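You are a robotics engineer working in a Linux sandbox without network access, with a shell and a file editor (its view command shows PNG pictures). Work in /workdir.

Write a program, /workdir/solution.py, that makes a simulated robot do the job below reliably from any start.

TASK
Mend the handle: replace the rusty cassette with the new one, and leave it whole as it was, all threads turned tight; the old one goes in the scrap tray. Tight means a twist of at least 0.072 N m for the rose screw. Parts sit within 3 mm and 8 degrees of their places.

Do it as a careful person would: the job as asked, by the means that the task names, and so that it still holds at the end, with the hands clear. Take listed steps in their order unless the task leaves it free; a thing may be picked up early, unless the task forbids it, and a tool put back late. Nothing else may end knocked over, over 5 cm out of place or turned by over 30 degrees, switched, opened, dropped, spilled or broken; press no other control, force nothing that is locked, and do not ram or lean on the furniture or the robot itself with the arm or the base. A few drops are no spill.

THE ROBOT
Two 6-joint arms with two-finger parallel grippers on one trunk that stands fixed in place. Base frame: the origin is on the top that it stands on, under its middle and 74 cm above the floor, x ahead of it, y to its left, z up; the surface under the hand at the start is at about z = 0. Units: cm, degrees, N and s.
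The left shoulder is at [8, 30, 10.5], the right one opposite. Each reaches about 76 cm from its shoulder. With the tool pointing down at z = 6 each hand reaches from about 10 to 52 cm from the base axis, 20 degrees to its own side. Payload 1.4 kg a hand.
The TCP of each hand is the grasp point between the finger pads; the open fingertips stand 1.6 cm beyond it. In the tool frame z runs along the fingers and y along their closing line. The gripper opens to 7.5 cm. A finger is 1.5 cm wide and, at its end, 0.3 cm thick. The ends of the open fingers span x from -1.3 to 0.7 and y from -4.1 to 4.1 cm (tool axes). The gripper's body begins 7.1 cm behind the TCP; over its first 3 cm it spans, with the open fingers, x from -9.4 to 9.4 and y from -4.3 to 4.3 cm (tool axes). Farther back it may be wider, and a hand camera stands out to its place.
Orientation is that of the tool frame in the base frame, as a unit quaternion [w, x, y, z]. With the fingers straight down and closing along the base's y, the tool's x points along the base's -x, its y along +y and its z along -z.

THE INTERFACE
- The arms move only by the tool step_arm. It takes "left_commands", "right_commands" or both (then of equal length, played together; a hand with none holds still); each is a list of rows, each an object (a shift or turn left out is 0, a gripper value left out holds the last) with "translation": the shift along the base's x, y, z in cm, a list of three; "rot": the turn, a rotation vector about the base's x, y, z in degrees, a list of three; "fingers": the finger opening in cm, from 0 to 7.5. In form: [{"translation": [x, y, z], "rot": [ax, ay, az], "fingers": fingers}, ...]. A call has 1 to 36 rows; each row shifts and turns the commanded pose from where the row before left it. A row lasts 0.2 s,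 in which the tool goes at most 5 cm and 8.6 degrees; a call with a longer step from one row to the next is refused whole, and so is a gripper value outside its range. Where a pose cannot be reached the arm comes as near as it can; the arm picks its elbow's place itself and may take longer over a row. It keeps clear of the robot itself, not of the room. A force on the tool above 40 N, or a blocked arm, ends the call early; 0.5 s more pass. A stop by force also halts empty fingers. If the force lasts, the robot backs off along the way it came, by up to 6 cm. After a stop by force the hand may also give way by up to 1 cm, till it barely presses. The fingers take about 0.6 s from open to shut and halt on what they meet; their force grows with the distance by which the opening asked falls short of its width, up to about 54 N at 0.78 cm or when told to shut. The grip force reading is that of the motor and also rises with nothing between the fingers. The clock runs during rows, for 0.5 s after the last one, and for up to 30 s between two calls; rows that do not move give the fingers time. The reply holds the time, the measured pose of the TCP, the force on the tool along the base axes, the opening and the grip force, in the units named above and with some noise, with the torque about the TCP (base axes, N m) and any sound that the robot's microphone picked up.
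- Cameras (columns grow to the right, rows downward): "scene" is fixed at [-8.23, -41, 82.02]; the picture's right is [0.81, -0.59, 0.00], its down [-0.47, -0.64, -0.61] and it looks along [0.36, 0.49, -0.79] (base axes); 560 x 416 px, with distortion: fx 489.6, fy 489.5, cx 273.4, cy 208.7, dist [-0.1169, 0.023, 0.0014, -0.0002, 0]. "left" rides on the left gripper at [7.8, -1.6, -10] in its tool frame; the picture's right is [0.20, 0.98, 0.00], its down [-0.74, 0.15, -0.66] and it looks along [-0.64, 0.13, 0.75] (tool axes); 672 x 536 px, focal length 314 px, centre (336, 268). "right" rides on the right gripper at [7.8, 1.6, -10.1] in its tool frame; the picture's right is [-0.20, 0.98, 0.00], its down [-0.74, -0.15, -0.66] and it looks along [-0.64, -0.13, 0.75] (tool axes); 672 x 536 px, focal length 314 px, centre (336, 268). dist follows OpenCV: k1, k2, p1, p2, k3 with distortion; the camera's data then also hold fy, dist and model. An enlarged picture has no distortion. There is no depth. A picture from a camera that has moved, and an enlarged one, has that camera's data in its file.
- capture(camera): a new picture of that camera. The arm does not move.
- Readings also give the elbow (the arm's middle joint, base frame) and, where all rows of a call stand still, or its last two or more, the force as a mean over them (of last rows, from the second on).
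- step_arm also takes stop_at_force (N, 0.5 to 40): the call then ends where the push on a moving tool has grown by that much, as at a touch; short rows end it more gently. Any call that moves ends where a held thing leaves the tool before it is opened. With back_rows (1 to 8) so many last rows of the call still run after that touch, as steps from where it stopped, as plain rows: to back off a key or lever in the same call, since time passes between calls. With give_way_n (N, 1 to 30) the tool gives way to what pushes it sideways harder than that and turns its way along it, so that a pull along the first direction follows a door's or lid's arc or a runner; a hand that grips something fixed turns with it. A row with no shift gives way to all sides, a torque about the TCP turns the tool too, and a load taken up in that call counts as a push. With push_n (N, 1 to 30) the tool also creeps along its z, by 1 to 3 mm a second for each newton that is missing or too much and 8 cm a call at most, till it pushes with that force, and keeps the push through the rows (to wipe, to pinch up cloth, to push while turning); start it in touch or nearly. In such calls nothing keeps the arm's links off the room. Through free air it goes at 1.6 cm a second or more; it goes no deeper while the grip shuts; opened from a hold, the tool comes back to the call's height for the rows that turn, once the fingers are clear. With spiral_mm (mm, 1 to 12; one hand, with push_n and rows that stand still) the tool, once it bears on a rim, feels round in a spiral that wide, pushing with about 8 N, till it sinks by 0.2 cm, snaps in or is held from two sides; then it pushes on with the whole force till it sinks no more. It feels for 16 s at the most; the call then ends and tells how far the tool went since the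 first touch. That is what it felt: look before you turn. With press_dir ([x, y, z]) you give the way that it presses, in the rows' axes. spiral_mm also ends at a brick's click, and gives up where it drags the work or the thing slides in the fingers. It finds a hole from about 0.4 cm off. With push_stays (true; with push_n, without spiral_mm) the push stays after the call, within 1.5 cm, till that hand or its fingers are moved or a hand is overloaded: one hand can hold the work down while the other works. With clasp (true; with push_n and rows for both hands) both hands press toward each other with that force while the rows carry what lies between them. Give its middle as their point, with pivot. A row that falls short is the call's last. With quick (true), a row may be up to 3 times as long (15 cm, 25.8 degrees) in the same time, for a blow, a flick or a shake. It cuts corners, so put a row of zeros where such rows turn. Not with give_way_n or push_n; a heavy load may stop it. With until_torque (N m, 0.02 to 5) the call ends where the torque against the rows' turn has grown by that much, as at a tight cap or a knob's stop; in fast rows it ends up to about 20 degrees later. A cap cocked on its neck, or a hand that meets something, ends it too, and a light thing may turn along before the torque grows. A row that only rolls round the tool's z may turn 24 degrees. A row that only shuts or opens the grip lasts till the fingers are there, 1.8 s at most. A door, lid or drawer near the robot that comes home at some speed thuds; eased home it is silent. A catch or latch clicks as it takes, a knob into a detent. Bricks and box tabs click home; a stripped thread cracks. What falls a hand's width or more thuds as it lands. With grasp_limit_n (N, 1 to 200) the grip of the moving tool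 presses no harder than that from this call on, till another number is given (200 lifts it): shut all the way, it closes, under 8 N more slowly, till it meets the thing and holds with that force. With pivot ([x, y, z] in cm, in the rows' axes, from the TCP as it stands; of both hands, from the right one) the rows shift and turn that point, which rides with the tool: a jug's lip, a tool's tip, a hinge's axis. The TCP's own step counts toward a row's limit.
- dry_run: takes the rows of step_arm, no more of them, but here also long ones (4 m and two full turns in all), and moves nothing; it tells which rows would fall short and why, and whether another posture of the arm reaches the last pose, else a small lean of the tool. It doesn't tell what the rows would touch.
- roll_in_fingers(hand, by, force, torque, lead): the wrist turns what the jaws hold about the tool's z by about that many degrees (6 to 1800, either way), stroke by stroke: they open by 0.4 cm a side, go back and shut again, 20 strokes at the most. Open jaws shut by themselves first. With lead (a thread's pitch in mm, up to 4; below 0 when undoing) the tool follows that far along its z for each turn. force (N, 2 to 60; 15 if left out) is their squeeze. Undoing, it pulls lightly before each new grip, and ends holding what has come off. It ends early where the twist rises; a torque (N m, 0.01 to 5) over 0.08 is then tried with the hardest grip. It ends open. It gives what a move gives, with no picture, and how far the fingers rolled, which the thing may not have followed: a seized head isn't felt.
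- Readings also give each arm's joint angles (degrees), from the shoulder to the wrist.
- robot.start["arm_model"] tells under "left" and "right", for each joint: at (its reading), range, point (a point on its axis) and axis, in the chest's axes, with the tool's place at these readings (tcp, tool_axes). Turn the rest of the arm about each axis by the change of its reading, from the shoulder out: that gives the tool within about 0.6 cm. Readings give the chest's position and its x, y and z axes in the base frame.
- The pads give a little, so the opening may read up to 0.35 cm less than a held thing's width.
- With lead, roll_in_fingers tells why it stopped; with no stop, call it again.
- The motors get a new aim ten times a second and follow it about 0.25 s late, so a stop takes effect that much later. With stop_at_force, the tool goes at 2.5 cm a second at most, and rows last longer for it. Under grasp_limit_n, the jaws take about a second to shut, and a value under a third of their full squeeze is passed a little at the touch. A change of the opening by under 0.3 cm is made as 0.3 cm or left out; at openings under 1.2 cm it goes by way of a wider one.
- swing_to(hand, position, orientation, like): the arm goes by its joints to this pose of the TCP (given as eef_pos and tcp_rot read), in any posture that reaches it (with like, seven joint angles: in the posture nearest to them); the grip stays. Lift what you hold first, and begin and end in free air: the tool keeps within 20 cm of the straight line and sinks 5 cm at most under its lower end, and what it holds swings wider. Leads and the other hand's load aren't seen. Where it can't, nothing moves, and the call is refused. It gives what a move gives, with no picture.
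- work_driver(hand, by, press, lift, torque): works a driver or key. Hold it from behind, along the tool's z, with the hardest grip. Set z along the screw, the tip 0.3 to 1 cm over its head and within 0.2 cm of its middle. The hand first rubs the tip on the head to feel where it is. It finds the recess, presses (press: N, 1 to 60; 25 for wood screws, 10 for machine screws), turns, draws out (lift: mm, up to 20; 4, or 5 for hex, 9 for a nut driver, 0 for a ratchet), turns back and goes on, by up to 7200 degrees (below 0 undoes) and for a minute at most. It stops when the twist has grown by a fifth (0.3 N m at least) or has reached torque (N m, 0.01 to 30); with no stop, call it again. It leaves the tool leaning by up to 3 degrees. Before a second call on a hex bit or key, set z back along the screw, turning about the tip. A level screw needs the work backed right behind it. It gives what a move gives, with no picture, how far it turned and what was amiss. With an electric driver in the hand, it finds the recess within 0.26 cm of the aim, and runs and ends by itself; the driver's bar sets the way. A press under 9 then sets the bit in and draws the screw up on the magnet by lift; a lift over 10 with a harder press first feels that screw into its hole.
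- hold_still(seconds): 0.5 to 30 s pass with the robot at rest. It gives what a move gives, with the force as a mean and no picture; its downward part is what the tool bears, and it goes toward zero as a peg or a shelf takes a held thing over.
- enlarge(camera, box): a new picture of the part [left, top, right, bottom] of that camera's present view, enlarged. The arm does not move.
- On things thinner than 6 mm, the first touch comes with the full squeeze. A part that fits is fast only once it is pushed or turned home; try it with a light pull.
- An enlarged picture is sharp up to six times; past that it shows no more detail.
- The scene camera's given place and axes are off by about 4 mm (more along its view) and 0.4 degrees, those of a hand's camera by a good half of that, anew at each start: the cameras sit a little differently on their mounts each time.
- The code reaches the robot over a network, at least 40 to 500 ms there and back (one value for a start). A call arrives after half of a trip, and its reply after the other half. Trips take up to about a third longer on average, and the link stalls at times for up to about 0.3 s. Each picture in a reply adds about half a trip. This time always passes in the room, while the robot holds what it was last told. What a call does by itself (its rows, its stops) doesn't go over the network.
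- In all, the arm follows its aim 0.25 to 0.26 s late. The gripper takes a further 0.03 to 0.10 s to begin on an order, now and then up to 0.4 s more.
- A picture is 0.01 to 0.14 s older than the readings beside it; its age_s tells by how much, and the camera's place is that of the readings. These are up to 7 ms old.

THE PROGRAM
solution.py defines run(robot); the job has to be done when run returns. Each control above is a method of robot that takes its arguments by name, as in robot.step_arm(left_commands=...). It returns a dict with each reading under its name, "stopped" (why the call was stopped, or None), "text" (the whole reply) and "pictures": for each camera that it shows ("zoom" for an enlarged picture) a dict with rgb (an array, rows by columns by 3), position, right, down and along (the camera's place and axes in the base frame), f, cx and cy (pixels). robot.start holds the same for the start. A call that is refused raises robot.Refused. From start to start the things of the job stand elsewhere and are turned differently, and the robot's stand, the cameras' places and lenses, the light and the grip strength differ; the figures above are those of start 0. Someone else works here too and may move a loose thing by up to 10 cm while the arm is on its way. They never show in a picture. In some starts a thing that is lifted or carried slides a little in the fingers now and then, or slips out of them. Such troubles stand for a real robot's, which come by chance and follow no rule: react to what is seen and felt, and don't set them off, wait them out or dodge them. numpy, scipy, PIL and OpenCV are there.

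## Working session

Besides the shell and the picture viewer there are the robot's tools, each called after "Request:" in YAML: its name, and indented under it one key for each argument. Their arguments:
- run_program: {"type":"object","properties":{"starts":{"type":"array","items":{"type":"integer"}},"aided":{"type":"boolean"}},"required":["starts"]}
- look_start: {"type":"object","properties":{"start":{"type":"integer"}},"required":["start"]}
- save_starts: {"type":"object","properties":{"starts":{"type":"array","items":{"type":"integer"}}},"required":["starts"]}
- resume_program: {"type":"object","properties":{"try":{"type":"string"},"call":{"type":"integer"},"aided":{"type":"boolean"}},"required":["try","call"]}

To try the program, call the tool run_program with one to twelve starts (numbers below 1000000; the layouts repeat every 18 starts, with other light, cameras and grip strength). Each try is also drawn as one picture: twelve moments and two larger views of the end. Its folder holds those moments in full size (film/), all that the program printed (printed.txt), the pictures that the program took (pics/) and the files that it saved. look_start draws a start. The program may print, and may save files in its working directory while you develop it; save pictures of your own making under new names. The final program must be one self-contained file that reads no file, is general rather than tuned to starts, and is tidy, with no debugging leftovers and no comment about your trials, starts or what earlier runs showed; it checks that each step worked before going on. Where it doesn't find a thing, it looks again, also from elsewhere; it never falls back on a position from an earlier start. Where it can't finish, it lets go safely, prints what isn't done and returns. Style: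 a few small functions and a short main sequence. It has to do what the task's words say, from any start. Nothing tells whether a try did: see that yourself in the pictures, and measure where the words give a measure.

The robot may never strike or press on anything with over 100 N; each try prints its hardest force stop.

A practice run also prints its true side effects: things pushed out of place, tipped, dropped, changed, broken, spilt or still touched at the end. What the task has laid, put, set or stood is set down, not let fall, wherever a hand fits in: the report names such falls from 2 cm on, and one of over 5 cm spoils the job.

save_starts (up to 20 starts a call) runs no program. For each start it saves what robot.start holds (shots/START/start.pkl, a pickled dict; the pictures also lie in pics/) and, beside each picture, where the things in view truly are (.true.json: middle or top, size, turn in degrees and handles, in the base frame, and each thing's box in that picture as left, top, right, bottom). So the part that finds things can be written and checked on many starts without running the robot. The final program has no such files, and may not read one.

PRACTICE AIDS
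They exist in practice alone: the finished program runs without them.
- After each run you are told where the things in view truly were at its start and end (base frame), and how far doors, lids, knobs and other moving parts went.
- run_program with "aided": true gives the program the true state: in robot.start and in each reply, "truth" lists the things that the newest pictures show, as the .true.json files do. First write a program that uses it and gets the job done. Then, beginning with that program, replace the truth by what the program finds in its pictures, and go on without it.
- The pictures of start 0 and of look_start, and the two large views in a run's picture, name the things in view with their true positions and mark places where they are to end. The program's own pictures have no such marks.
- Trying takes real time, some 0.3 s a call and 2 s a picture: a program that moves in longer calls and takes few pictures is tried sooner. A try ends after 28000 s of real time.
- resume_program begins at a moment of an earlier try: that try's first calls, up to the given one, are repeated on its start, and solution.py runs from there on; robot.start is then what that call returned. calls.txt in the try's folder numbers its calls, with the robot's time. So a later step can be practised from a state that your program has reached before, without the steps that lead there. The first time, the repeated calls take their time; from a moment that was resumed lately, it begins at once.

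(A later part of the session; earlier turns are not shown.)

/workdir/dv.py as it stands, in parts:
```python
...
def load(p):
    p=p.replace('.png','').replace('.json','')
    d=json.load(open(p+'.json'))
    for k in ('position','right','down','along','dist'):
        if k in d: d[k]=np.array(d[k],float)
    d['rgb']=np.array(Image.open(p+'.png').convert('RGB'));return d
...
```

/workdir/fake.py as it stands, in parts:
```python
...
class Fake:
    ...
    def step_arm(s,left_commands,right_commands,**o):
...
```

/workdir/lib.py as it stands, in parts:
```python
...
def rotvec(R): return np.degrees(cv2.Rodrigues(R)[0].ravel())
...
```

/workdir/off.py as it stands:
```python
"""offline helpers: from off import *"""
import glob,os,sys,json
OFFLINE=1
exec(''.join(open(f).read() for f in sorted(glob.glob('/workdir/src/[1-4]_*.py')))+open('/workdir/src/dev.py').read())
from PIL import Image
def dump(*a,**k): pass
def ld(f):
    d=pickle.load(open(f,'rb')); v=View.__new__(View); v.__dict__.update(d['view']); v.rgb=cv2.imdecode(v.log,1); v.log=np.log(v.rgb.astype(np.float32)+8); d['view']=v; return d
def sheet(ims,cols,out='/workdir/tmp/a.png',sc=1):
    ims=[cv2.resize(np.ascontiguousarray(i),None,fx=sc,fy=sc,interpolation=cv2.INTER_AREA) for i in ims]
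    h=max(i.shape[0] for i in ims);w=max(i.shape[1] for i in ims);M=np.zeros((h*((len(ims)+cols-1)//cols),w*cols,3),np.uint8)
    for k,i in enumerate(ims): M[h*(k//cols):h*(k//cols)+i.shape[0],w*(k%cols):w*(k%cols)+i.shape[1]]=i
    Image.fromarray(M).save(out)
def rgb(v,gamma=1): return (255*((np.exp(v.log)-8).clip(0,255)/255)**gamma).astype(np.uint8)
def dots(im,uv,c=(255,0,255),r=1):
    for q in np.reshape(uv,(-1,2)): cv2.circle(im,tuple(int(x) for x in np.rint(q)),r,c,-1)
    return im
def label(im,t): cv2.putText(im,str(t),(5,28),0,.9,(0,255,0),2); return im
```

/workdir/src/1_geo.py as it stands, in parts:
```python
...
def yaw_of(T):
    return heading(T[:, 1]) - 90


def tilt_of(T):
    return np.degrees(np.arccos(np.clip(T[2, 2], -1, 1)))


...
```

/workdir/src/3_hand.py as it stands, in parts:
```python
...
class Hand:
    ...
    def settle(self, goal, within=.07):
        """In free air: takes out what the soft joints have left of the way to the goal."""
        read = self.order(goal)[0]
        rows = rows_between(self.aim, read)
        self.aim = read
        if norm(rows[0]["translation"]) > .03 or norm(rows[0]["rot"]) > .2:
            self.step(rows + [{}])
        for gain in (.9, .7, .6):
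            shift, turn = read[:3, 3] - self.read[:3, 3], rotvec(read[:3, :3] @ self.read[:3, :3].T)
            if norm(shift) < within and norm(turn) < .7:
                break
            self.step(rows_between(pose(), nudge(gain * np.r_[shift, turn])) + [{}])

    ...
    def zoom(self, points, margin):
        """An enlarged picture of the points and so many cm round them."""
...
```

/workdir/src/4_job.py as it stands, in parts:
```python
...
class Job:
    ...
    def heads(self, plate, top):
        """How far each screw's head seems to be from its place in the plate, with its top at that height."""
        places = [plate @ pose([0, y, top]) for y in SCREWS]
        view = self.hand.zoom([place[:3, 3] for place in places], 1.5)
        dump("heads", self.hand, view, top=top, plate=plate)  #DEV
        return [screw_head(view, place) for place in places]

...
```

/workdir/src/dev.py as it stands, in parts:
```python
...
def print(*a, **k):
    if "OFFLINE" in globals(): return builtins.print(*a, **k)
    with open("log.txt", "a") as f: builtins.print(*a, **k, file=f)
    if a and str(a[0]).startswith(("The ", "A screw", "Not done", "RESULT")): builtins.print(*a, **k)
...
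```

Request:
run_program:
  starts: [112,119]
  aided: true

```text
start 112: the program ran to its end; ended at 658 s after 345 calls; force stops 0; side effects: handle plate is still touched; picture: runs/040_start112/film.png
truly, at the start (base frame, cm): new cassette middle [13.8, -6.8, 0.5], turned -51.0 degrees; rose cover middle [28.0, -2.5, 4.8], turned -90.0 degrees; door lever middle [28.0, 2.4, 8.1], turned -90.0 degrees; handle scrap top [36.3, 20.9, 0.4], turned -111.0 degrees; scrap tray middle [36.3, 20.9, 1.1], turned -111.0 degrees; cross screwdriver middle [21.3, 31.2, 1.5], turned -109.0 degrees; door handle leaflet middle [57.9, 0.4, 13.3], turned -80.0 degrees
truly, at the end (base frame, cm): new cassette middle [13.8, -6.8, 0.5], turned -51.0 degrees; rose plate middle [28.0, -2.5, 6.0], turned -90.0 degrees; rose screw middle [28.0, -0.5, 5.8], turned -180.0 degrees; rose screw middle [28.2, -4.4, 5.2], turned 102.0 degrees; rose cover middle [24.2, 4.4, 4.8], turned -89.0 degrees; door lever middle [33.8, -5.2, 2.8], turned -90.0 degrees; rusty cassette middle [28.1, -2.6, 4.0], turned -90.0 degrees; handle scrap top [36.3, 20.9, 0.4], turned -111.0 degrees; scrap tray middle [36.3, 20.9, 1.1], turned -111.0 degrees; door handle leaflet middle [57.9, 0.4, 13.3], turned -80.0 degrees; cross screwdriver middle [21.3, 31.2, 1.5], turned -109.0 degrees
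The plate: its screws do not hang right.
RESULT CRASH KeyError('failed') 657.0

start 119: the program ran to its end; ended at 537 s after 308 calls; force stops 0; side effects: handle plate is still touched; picture: runs/040_start119/film.png
truly, at the start (base frame, cm): new cassette middle [18.8, -15.7, 0.5], turned 123.0 degrees; rose cover middle [28.0, -2.5, 4.8], turned -90.0 degrees; door lever middle [28.0, 2.4, 8.1], turned -90.0 degrees; handle scrap top [36.3, 30.4, 0.4], turned -90.0 degrees; scrap tray middle [36.3, 30.4, 1.1], turned -90.0 degrees; cross screwdriver middle [20.8, 21.8, 1.5], turned -56.0 degrees; door handle leaflet middle [60.0, -3.4, 13.3], turned -94.0 degrees
truly, at the end (base frame, cm): new cassette middle [18.8, -15.7, 0.5], turned 123.0 degrees; rose plate middle [28.0, -2.5, 6.6], turned -92.0 degrees; rose screw middle [27.2, 4.9, 3.8], turned 1.0 degrees; rose screw middle [28.1, -4.2, 6.0], turned 1.0 degrees; rose cover middle [28.0, 9.5, 4.8], turned -150.0 degrees; door lever middle [33.7, -5.3, 2.8], turned -90.0 degrees; rusty cassette middle [28.0, -2.5, 4.0], turned -89.0 degrees; handle scrap top [36.3, 30.4, 0.4], turned -90.0 degrees; cross screwdriver middle [20.8, 21.8, 1.5], turned -56.0 degrees; door handle leaflet middle [60.0, -3.4, 13.3], turned -94.0 degrees; scrap tray middle [36.3, 30.4, 1.1], turned -90.0 degrees
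RESULT CRASH KeyError('stuck') 536.8
```

```bash
cd /workdir && for d in runs/040_start*; do echo "## $d"; grep -E "^PECK|   own|   turn|stop:" $d/log.txt | awk '/own/{f=1} f' | sed 's/  */ /g' | cut -c1-190 | head -34; done
```

```text
## runs/040_start112
 own [0.01 0.04] [-0. -0.02] yaw 0.1 corner [-0.04 -0.04]
 turn 3 1.8 read [0.07 0.12 2.27] bend [ 0.17 0.11 -0.05 0.12 -0.03 0.18] turn [-0.45 0.37 0.13] [ 0.7 1.2 -0.2]
 turn 3 1.6 read [0.12 0.13 1.91] bend [ 0.16 0.11 -0.03 0.15 -0.11 0.1 ] turn [-0.03 -0.14 0.06] [ 0. 0.5 -0.1]
 turn 3 1.1 read [0.12 0.17 1.28] bend [ 0.11 0.11 -0.03 0.13 -0.12 0.08] turn [ 0. -0.13 0.08] [ 1.2 -0.2 0.2]
 turn 3 1.3 read [0.1 0.22 0.73] bend [ 0.12 0.11 -0.04 0.18 -0.04 0.08] turn [-0.37 0.1 -0.44] [ 0.36 -0.31 -0.7 ]
PECK 0 OK 0 e [-0. -0.] actual [0. 0.01] yawerr 0.4 [(3, 3.3), (4, 3.4)] 3 4.9
 own [-0.3 0.06] [-0.16 0.11] yaw -2.3 corner [ 0.02 -0.02]
 turn 3 0.2 read [-0.28 0.26 1.58] bend [-0.02 0.03 -0.03 0.12 -0.04 -0.06] turn [-0.32 -0.6 -0.89] [-1.2 -1.9 0.7]
 stop: stopped in row 2 (left hand): the force on the tool changed by as much as was as [-0.46 0.25 8.03]
 turn 3 0.2 read [-0.29 0.19 1.11] bend [ 0.01 0.04 -0.05 0.11 0. -0.01] turn [-1.19 -1.04 0.14] [-1.5 1. -0.4]
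 turn 3 0.2 read [-0.24 0.25 0.74] bend [-0.04 -0. 0.03 0.12 -0.08 -0.12] turn [ 0.32 0.74 -0.22] [-2.91 -2. 7.05]
PECK 1 BAD 0.03 e [-0.03 -0.01] actual [-0. -0.02] yawerr 0.2 [(11, 3.5), (4, 3.6)] 2 5.2
 stop: stopped in row 5 (left hand): the force on the tool changed by as much as was as [-0.33 0.18 7.39]
## runs/040_start119
 own [-0. -0.04] [ 0.07 -0.07] yaw -1.1 corner [-0.03 0.03]
 turn 3 0.3 read [ 0.19 -0.27 2.15] bend [ 0.03 0.05 -0.02 0.04 -0.06 0.08] turn [0.59 0.58 0.27] [ 2.1 -0.1 -0.7]
 turn 3 0.8 read [ 0.19 -0.31 1.74] bend [ 0.09 0.08 -0. 0.06 -0.17 0.11] turn [ 0.38 0.74 -0.24] [ 1. -0.3 0. ]
 turn 3 0.2 read [ 0.24 -0.26 1.32] bend [ 0.01 0.04 0.02 0.04 -0.15 -0. ] turn [0.04 0.36 0.12] [ 0.7 -1. 0.2]
 turn 3 0.3 read [ 0.3 -0.22 0.46] bend [-0.05 0.01 0.02 -0.02 -0.12 -0.09] turn [-0.17 -0.56 0.08] [ 0.44 0.04 -0.43]
PECK 0 OK 0 e [0. 0.] actual [-0.02 0.01] yawerr -0.1 [(0, 3.3), (0, 3.3)] 1 4.9
 stop: stopped in row 4 (left hand): the force on the tool changed by as much as was as [-0.13 0.02 6.94]
 own [-0.04 0.01] [ 0.05 -0.01] yaw -1.5 corner [-0.03 -0.03]
 turn 3 1.2 read [0.17 0.15 1.63] bend [ 0.08 0.13 -0.01 0.11 -0.17 0.09] turn [-0.1 0.56 -0.09] [ 1. -1.6 -0.7]
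 turn 3 1.3 read [0.16 0.15 1.39] bend [ 0.09 0.12 0.01 0.13 -0.24 0.07] turn [-0.04 0.49 -0.06] [ 0.7 1.1 -0.2]
 turn 3 1.3 read [0.14 0.17 0.49] bend [ 0.08 0.15 0. 0.16 -0.21 0.07] turn [-0.19 0.01 -0.15] [ 1.32 -0.49 -0.24]
PECK 1 BAD 0.03 e [0.03 0. ] actual [0.03 0.01] yawerr 0.2 [(13, 3.4), (0, 3.3)] 1 4.9
 stop: stopped in row 4 (left hand): the force on the tool changed by as much as was as [-0.29 -0.03 7.06]
 own [0.07 0.05] [0.27 0.1 ] yaw -3.2 corner [-0.02 -0.02]
 turn 3 1.3 read [0.13 0.11 1.56] bend [ 0.1 0.1 0.02 0.14 -0.26 0.08] turn [-0.55 0.44 0.03] [-0.2 1.7 0.3]
 stop: stopped in row 2 (left hand): the force on the tool changed by as much as was as [-0.16 0.06 7.98]
 turn 3 1.7 read [0.1 0.1 1.29] bend [ 0.13 0.12 0.01 0.13 -0.27 0.1 ] turn [-0.67 0.36 -0.09] [0.8 1.3 0.4]
 turn 3 0.9 read [0.19 0.14 0.78] bend [ 0.04 0.11 0. 0.18 -0.25 -0.01] turn [-0.4 0.25 0.25] [ 1.01 -0.42 0.1 ]
PECK 2 BAD 0 e [0. 0.] actual [0.01 0.01] yawerr -0.3 [(4, 3.5), (4, 3.5)] 4 5.0
 own [0.01 0.08] [0.22 0.14] yaw -3.5 corner [-0.02 -0.02]
 turn 3 1.2 read [0.15 0.13 1.44] bend [ 0.07 0.14 -0.02 0.19 -0.19 0.02] turn [-0.37 0.45 0.29] [ 1.1 -1.2 0.1]
 turn 3 1.5 read [0.15 0.13 1.15] bend [ 0.1 0.12 0.01 0.2 -0.29 0.03] turn [-0.01 0.19 0.16] [0.7 0.2 0.5]
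 turn 3 1.1 read [0.19 0.15 0.81] bend [ 0.06 0.12 0.01 0.18 -0.28 0. ] turn [0.12 0.15 0.2 ] [ 0.83 -0.43 0.82]
PECK 3 BAD 0 e [ 0. -0.] actual [ 0.01 -0. ] yawerr -0.2 [(4, 3.4), (4, 3.6)] 4 5.0
```

```bash
cd /workdir && grep -E "PLAN plate|see plate|gripped|lifted|lowered" runs/040_start112/log.txt | awk '/PLAN plate/{n++} n>=2' | head -12 | sed 's/  */ /g'; cat > t9.py <<'E'
from off import *
for run in sys.argv[1:]:
  for f in sorted(glob.glob(f'runs/{run}/d*_turn.pkl')+glob.glob(f'runs/{run}/d*_heads.pkl'))[:7]:
    d=pickle.load(open(f,'rb'))
    print(f[-14:],[(t['name'][5:],t['centre'],t['tilt'],t['yaw']) for t in d['truth'] if t['name'] in('rose plate','rose screw')], rotvec(d['plate'][:3,:3]) if 'plate' in d else '', round(yaw_of(d['tool'])), round(180-tilt_of(d['tool']),1),d['width'])
E
python3 t9.py 040_start112 040_start119
```

```text
PLAN plate left yaw -75 lean 14 589.3 call 276
 see plate [-6.45 14.53 3.56] -45 -> [ 0. -0.02 -0.01] [-0. 0. 0.] 0.96 | err [0.1 0. 0.1] -0 
 lowered [-0.4 0. 0.4] [0.06 0.01 0.12] [-0.06 -0.15 -0.18]
 gripped 4.85 [-0.12 0.49 0. ] [-0.02 0.04 0.06]
 lifted 4.85 [-0.8 0.6 -1.1] [ 0.09 -0.1 0.1 ]
 see plate [-0.02 0.09 9.26] -0 -> [-0.01 -0.01 0. ] [-0. 0.1 0.6] 0.84 | err [-0. -0. 0.1] 0 
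 lowered [ 1. -0.6 -1.1] [-0.03 -0.02 0.07] [ 0.02 0.19 -0.4 ]
 lowered [ 0.7 1.2 -0.2] [0.07 0.12 0.07] [ 0.33 -0.34 -0.31]
 lowered [ 0. 0.5 -0.1] [0.12 0.13 0.21] [-0.13 0.25 -0.16]
 lowered [ 1.2 -0.2 0.2] [0.12 0.17 0.08] [-0.13 0.25 -0.16]
 lowered [-1.2 -1.9 0.7] [-0.28 0.26 0.08] [0.19 0.64 0.95]
 lowered [-0.5 0.1 -1.3] [-0.35 0.25 0.37] [-0.25 0.27 0.78]
d021_heads.pkl [('plate', [28.1, -2.5, 9.2], 0, -90.0), ('screw', [28.1, -0.7, 8.5], 0, 44.0), ('screw', [28.1, -4.4, 8.5], 0, -123.0)] [-0.08 -0.18  0.04] -31 14.2 4.85
/d022_turn.pkl [('plate', [28.0, -2.5, 7.1], 2, -90.0), ('screw', [28.0, -0.7, 6.5], 2, 44.0), ('screw', [28.0, -4.4, 6.4], 2, -123.0)]  -31 14.7 4.85
/d023_turn.pkl [('plate', [28.0, -2.5, 6.8], 1, -90.0), ('screw', [28.0, -0.7, 6.2], 1, 44.0), ('screw', [28.0, -4.4, 6.1], 1, -123.0)]  -31 14.3 4.85
/d024_turn.pkl [('plate', [28.0, -2.5, 6.1], 1, -90.0), ('screw', [28.0, -0.7, 5.5], 1, 44.0), ('screw', [28.0, -4.4, 5.4], 1, -123.0)]  -31 14.3 4.85
/d025_turn.pkl [('plate', [28.0, -2.5, 5.5], 3, -90.0), ('screw', [28.1, -0.7, 4.8], 3, 47.0), ('screw', [27.9, -4.2, 4.9], 4, -139.0)]  -30 14.5 4.85
d026_heads.pkl [('plate', [28.0, -2.5, 6.5], 3, -90.0), ('screw', [27.8, -0.7, 5.8], 3, 70.0), ('screw', [27.8, -4.2, 5.9], 3, -139.0)] [ 0.93 -0.98  0.46] -30 14.5 4.85
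/d027_turn.pkl [('plate', [28.0, -2.5, 6.4], 5, -92.0), ('screw', [27.9, -0.7, 5.6], 4, 75.0), ('screw', [27.8, -4.2, 5.8], 5, -141.0)]  -32 16.3 4.85
d021_heads.pkl [('plate', [28.0, -2.5, 9.1], 0, -90.0), ('screw', [28.0, -0.7, 8.5], 0, 33.0), ('screw', [28.1, -4.3, 8.5], 0, -2.0)] [-0.02 -0.36 -0.33] -31 7.5 4.84
/d022_turn.pkl [('plate', [28.0, -2.5, 7.0], 1, -91.0), ('screw', [28.0, -0.7, 6.4], 1, 32.0), ('screw', [28.0, -4.3, 6.4], 1, -3.0)]  -32 7.6 4.84
/d023_turn.pkl [('plate', [28.0, -2.5, 6.6], 1, -91.0), ('screw', [28.0, -0.7, 6.0], 1, 32.0), ('screw', [28.0, -4.3, 6.0], 1, -3.0)]  -31 7.6 4.84
/d024_turn.pkl [('plate', [28.0, -2.5, 6.2], 1, -91.0), ('screw', [28.0, -0.7, 5.6], 1, 32.0), ('screw', [28.0, -4.3, 5.5], 1, -3.0)]  -31 7.1 4.84
/d025_turn.pkl [('plate', [28.0, -2.5, 5.3], 1, -91.0), ('screw', [28.0, -0.7, 4.7], 0, 32.0), ('screw', [28.0, -4.3, 4.7], 0, -3.0)]  -31 6.2 4.84
d026_heads.pkl [('plate', [28.0, -2.5, 6.7], 1, -91.0), ('screw', [28.0, -0.7, 6.1], 1, 32.0), ('screw', [28.0, -4.3, 6.1], 1, -4.0)] [-0.21 -0.18 -1.08] -31 7.5 4.84
/d027_turn.pkl [('plate', [28.0, -2.5, 6.5], 3, -91.0), ('screw', [28.0, -0.7, 5.8], 3, 32.0), ('screw', [28.0, -4.3, 5.8], 3, -5.0)]  -32 8.6 4.84
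```

```bash
cd /workdir && cat > scan.sh <<'E'
cat > solution.py <<F
import numpy as np
from scipy.spatial.transform import Rotation
def R(s): w,x,y,z=s["right_tcp_rot"]; return Rotation.from_quat([x,y,z,w])
def run(robot):
    s0=robot.start if "right_tcp_rot" in robot.start else robot.step_arm(right_commands=[{}],left_commands=[{}])
    robot.step_arm(right_commands=[{"translation":[0,0,.4]},{"translation":[$3,$4,0],"rot":[$1,$2,0]},{},{"translation":[0,0,-.3]},{}],left_commands=[{}]*5,pivot=[0,0,-1.5])
    out=[]
    for k in range(5):
        s=robot.step_arm(right_commands=[{"translation":[0,0,-.15]}],left_commands=[{}])
        r=robot.enlarge(camera="right",box=[230,190,440,358])
        t=sorted((t for t in r["truth"] if t["name"] in("rose screw","rose plate")),key=lambda t:-t["centre"][1])
        out.append(" ".join(f'{x["tilt"]}/{x["foot_top_z"][0]}' for x in t))
        if k==2: print(np.degrees((R(s)*R(s0).inv()).as_rotvec()).round(1),np.subtract(s["right_eef_pos"],s0["right_eef_pos"]).round(2))
    print(" | ".join(out),[x["centre"] for x in t])
F
E
sh scan.sh 1 0 .15 .2
```

```text
(no output)
```

Request:
resume_program:
  try: "038_start112"
  call: 332
  aided: true

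```text
start 112: the program ran to its end; ended at 673 s after 11 calls; force stops 0; side effects: handle plate is still touched; picture: runs/041_start112/film.png
truly, at the start (base frame, cm): new cassette middle [13.8, -6.8, 0.5], turned -51.0 degrees; rose cover middle [28.0, -2.5, 4.8], turned -90.0 degrees; door lever middle [28.0, 2.4, 8.1], turned -90.0 degrees; handle scrap top [36.3, 20.9, 0.4], turned -111.0 degrees; scrap tray middle [36.3, 20.9, 1.1], turned -111.0 degrees; cross screwdriver middle [21.3, 31.2, 1.5], turned -109.0 degrees; door handle leaflet middle [57.9, 0.4, 13.3], turned -80.0 degrees
truly, at the end (base frame, cm): new cassette middle [13.8, -6.8, 0.5], turned -51.0 degrees; rose plate middle [28.0, -2.5, 5.2], turned -90.0 degrees; rose screw middle [28.0, -0.7, 4.7], turned 19.0 degrees; rose screw middle [28.0, -4.3, 4.7], turned 144.0 degrees; rose cover middle [24.1, 4.5, 4.8], turned -90.0 degrees; door lever middle [33.6, -5.2, 2.8], turned -90.0 degrees; rusty cassette middle [28.0, -2.5, 4.0], turned -91.0 degrees; cross screwdriver middle [21.3, 31.2, 1.5], turned -109.0 degrees; scrap tray middle [36.3, 20.9, 1.1], turned -111.0 degrees; door handle leaflet middle [57.9, 0.4, 13.3], turned -80.0 degrees
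[0.6 0.1 0.1] [ 0.03  0.01 -0.45]
0/3.7 0/5.4 0/3.7 | 1/3.6 1/5.2 1/3.5 | 1/3.4 1/5.1 3/3.4 | 0/3.3 1/4.8 0/3.3 | 0/3.3 1/4.8 0/3.3 [[28.0, -0.7, 4.7], [28.0, -2.5, 5.2], [28.0, -4.3, 4.7]]
```

```bash
cd /workdir && sh scan.sh 2.5 0 .3 .3
```

```text
(no output)
```

Request:
resume_program:
  try: "038_start112"
  call: 332
  aided: true

```text
start 112: the program ran to its end; ended at 673 s after 11 calls; force stops 0; side effects: handle plate is still touched; picture: runs/042_start112/film.png
truly, at the start (base frame, cm): new cassette middle [13.8, -6.8, 0.5], turned -51.0 degrees; rose cover middle [28.0, -2.5, 4.8], turned -90.0 degrees; door lever middle [28.0, 2.4, 8.1], turned -90.0 degrees; handle scrap top [36.3, 20.9, 0.4], turned -111.0 degrees; scrap tray middle [36.3, 20.9, 1.1], turned -111.0 degrees; cross screwdriver middle [21.3, 31.2, 1.5], turned -109.0 degrees; door handle leaflet middle [57.9, 0.4, 13.3], turned -80.0 degrees
truly, at the end (base frame, cm): new cassette middle [13.8, -6.8, 0.5], turned -51.0 degrees; rose plate middle [28.0, -2.5, 5.1], turned -90.0 degrees; rose screw middle [28.0, -0.7, 4.7], turned 18.0 degrees; rose screw middle [28.0, -4.3, 4.7], turned 33.0 degrees; rose cover middle [24.1, 4.5, 4.8], turned -90.0 degrees; door lever middle [33.6, -5.2, 2.8], turned -90.0 degrees; rusty cassette middle [28.0, -2.5, 4.0], turned -90.0 degrees; cross screwdriver middle [21.3, 31.2, 1.5], turned -109.0 degrees; scrap tray middle [36.3, 20.9, 1.1], turned -111.0 degrees; door handle leaflet middle [57.9, 0.4, 13.3], turned -80.0 degrees
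[1.4 0.3 0.1] [ 0.11 -0.03 -0.46]
1/3.8 1/5.4 1/3.7 | 2/3.6 2/5.2 2/3.5 | 1/3.4 1/5.0 4/3.4 | 0/3.3 1/4.7 0/3.3 | 0/3.3 1/4.7 0/3.3 [[28.0, -0.7, 4.7], [28.0, -2.5, 5.1], [28.0, -4.3, 4.7]]
```

```bash
cd /workdir && python3 - <<'E'
from off import *
ims=[]
for r in ('039','041','042'):
    fs=sorted(glob.glob(f'runs/{r}_start112/pics/*zoom.png'))
    fs=fs[1:5] if r=='039' else fs[:4]
    ims+=[label(np.array(Image.open(f).convert('RGB')),r+' '+os.path.basename(f)[:3]) for f in fs]
sheet(ims,4,sc=.7)
d=pickle.load(open(sorted(glob.glob('runs/038_start112/d*heads.pkl'))[-2],'rb')); print([(t['centre'],t['yaw']) for t in d['truth'] if 'rose screw'==t['name']])
E
```

```text
[([28.0, -0.7, 5.3], 19.0), ([28.0, -4.4, 5.3], -140.0)]
```

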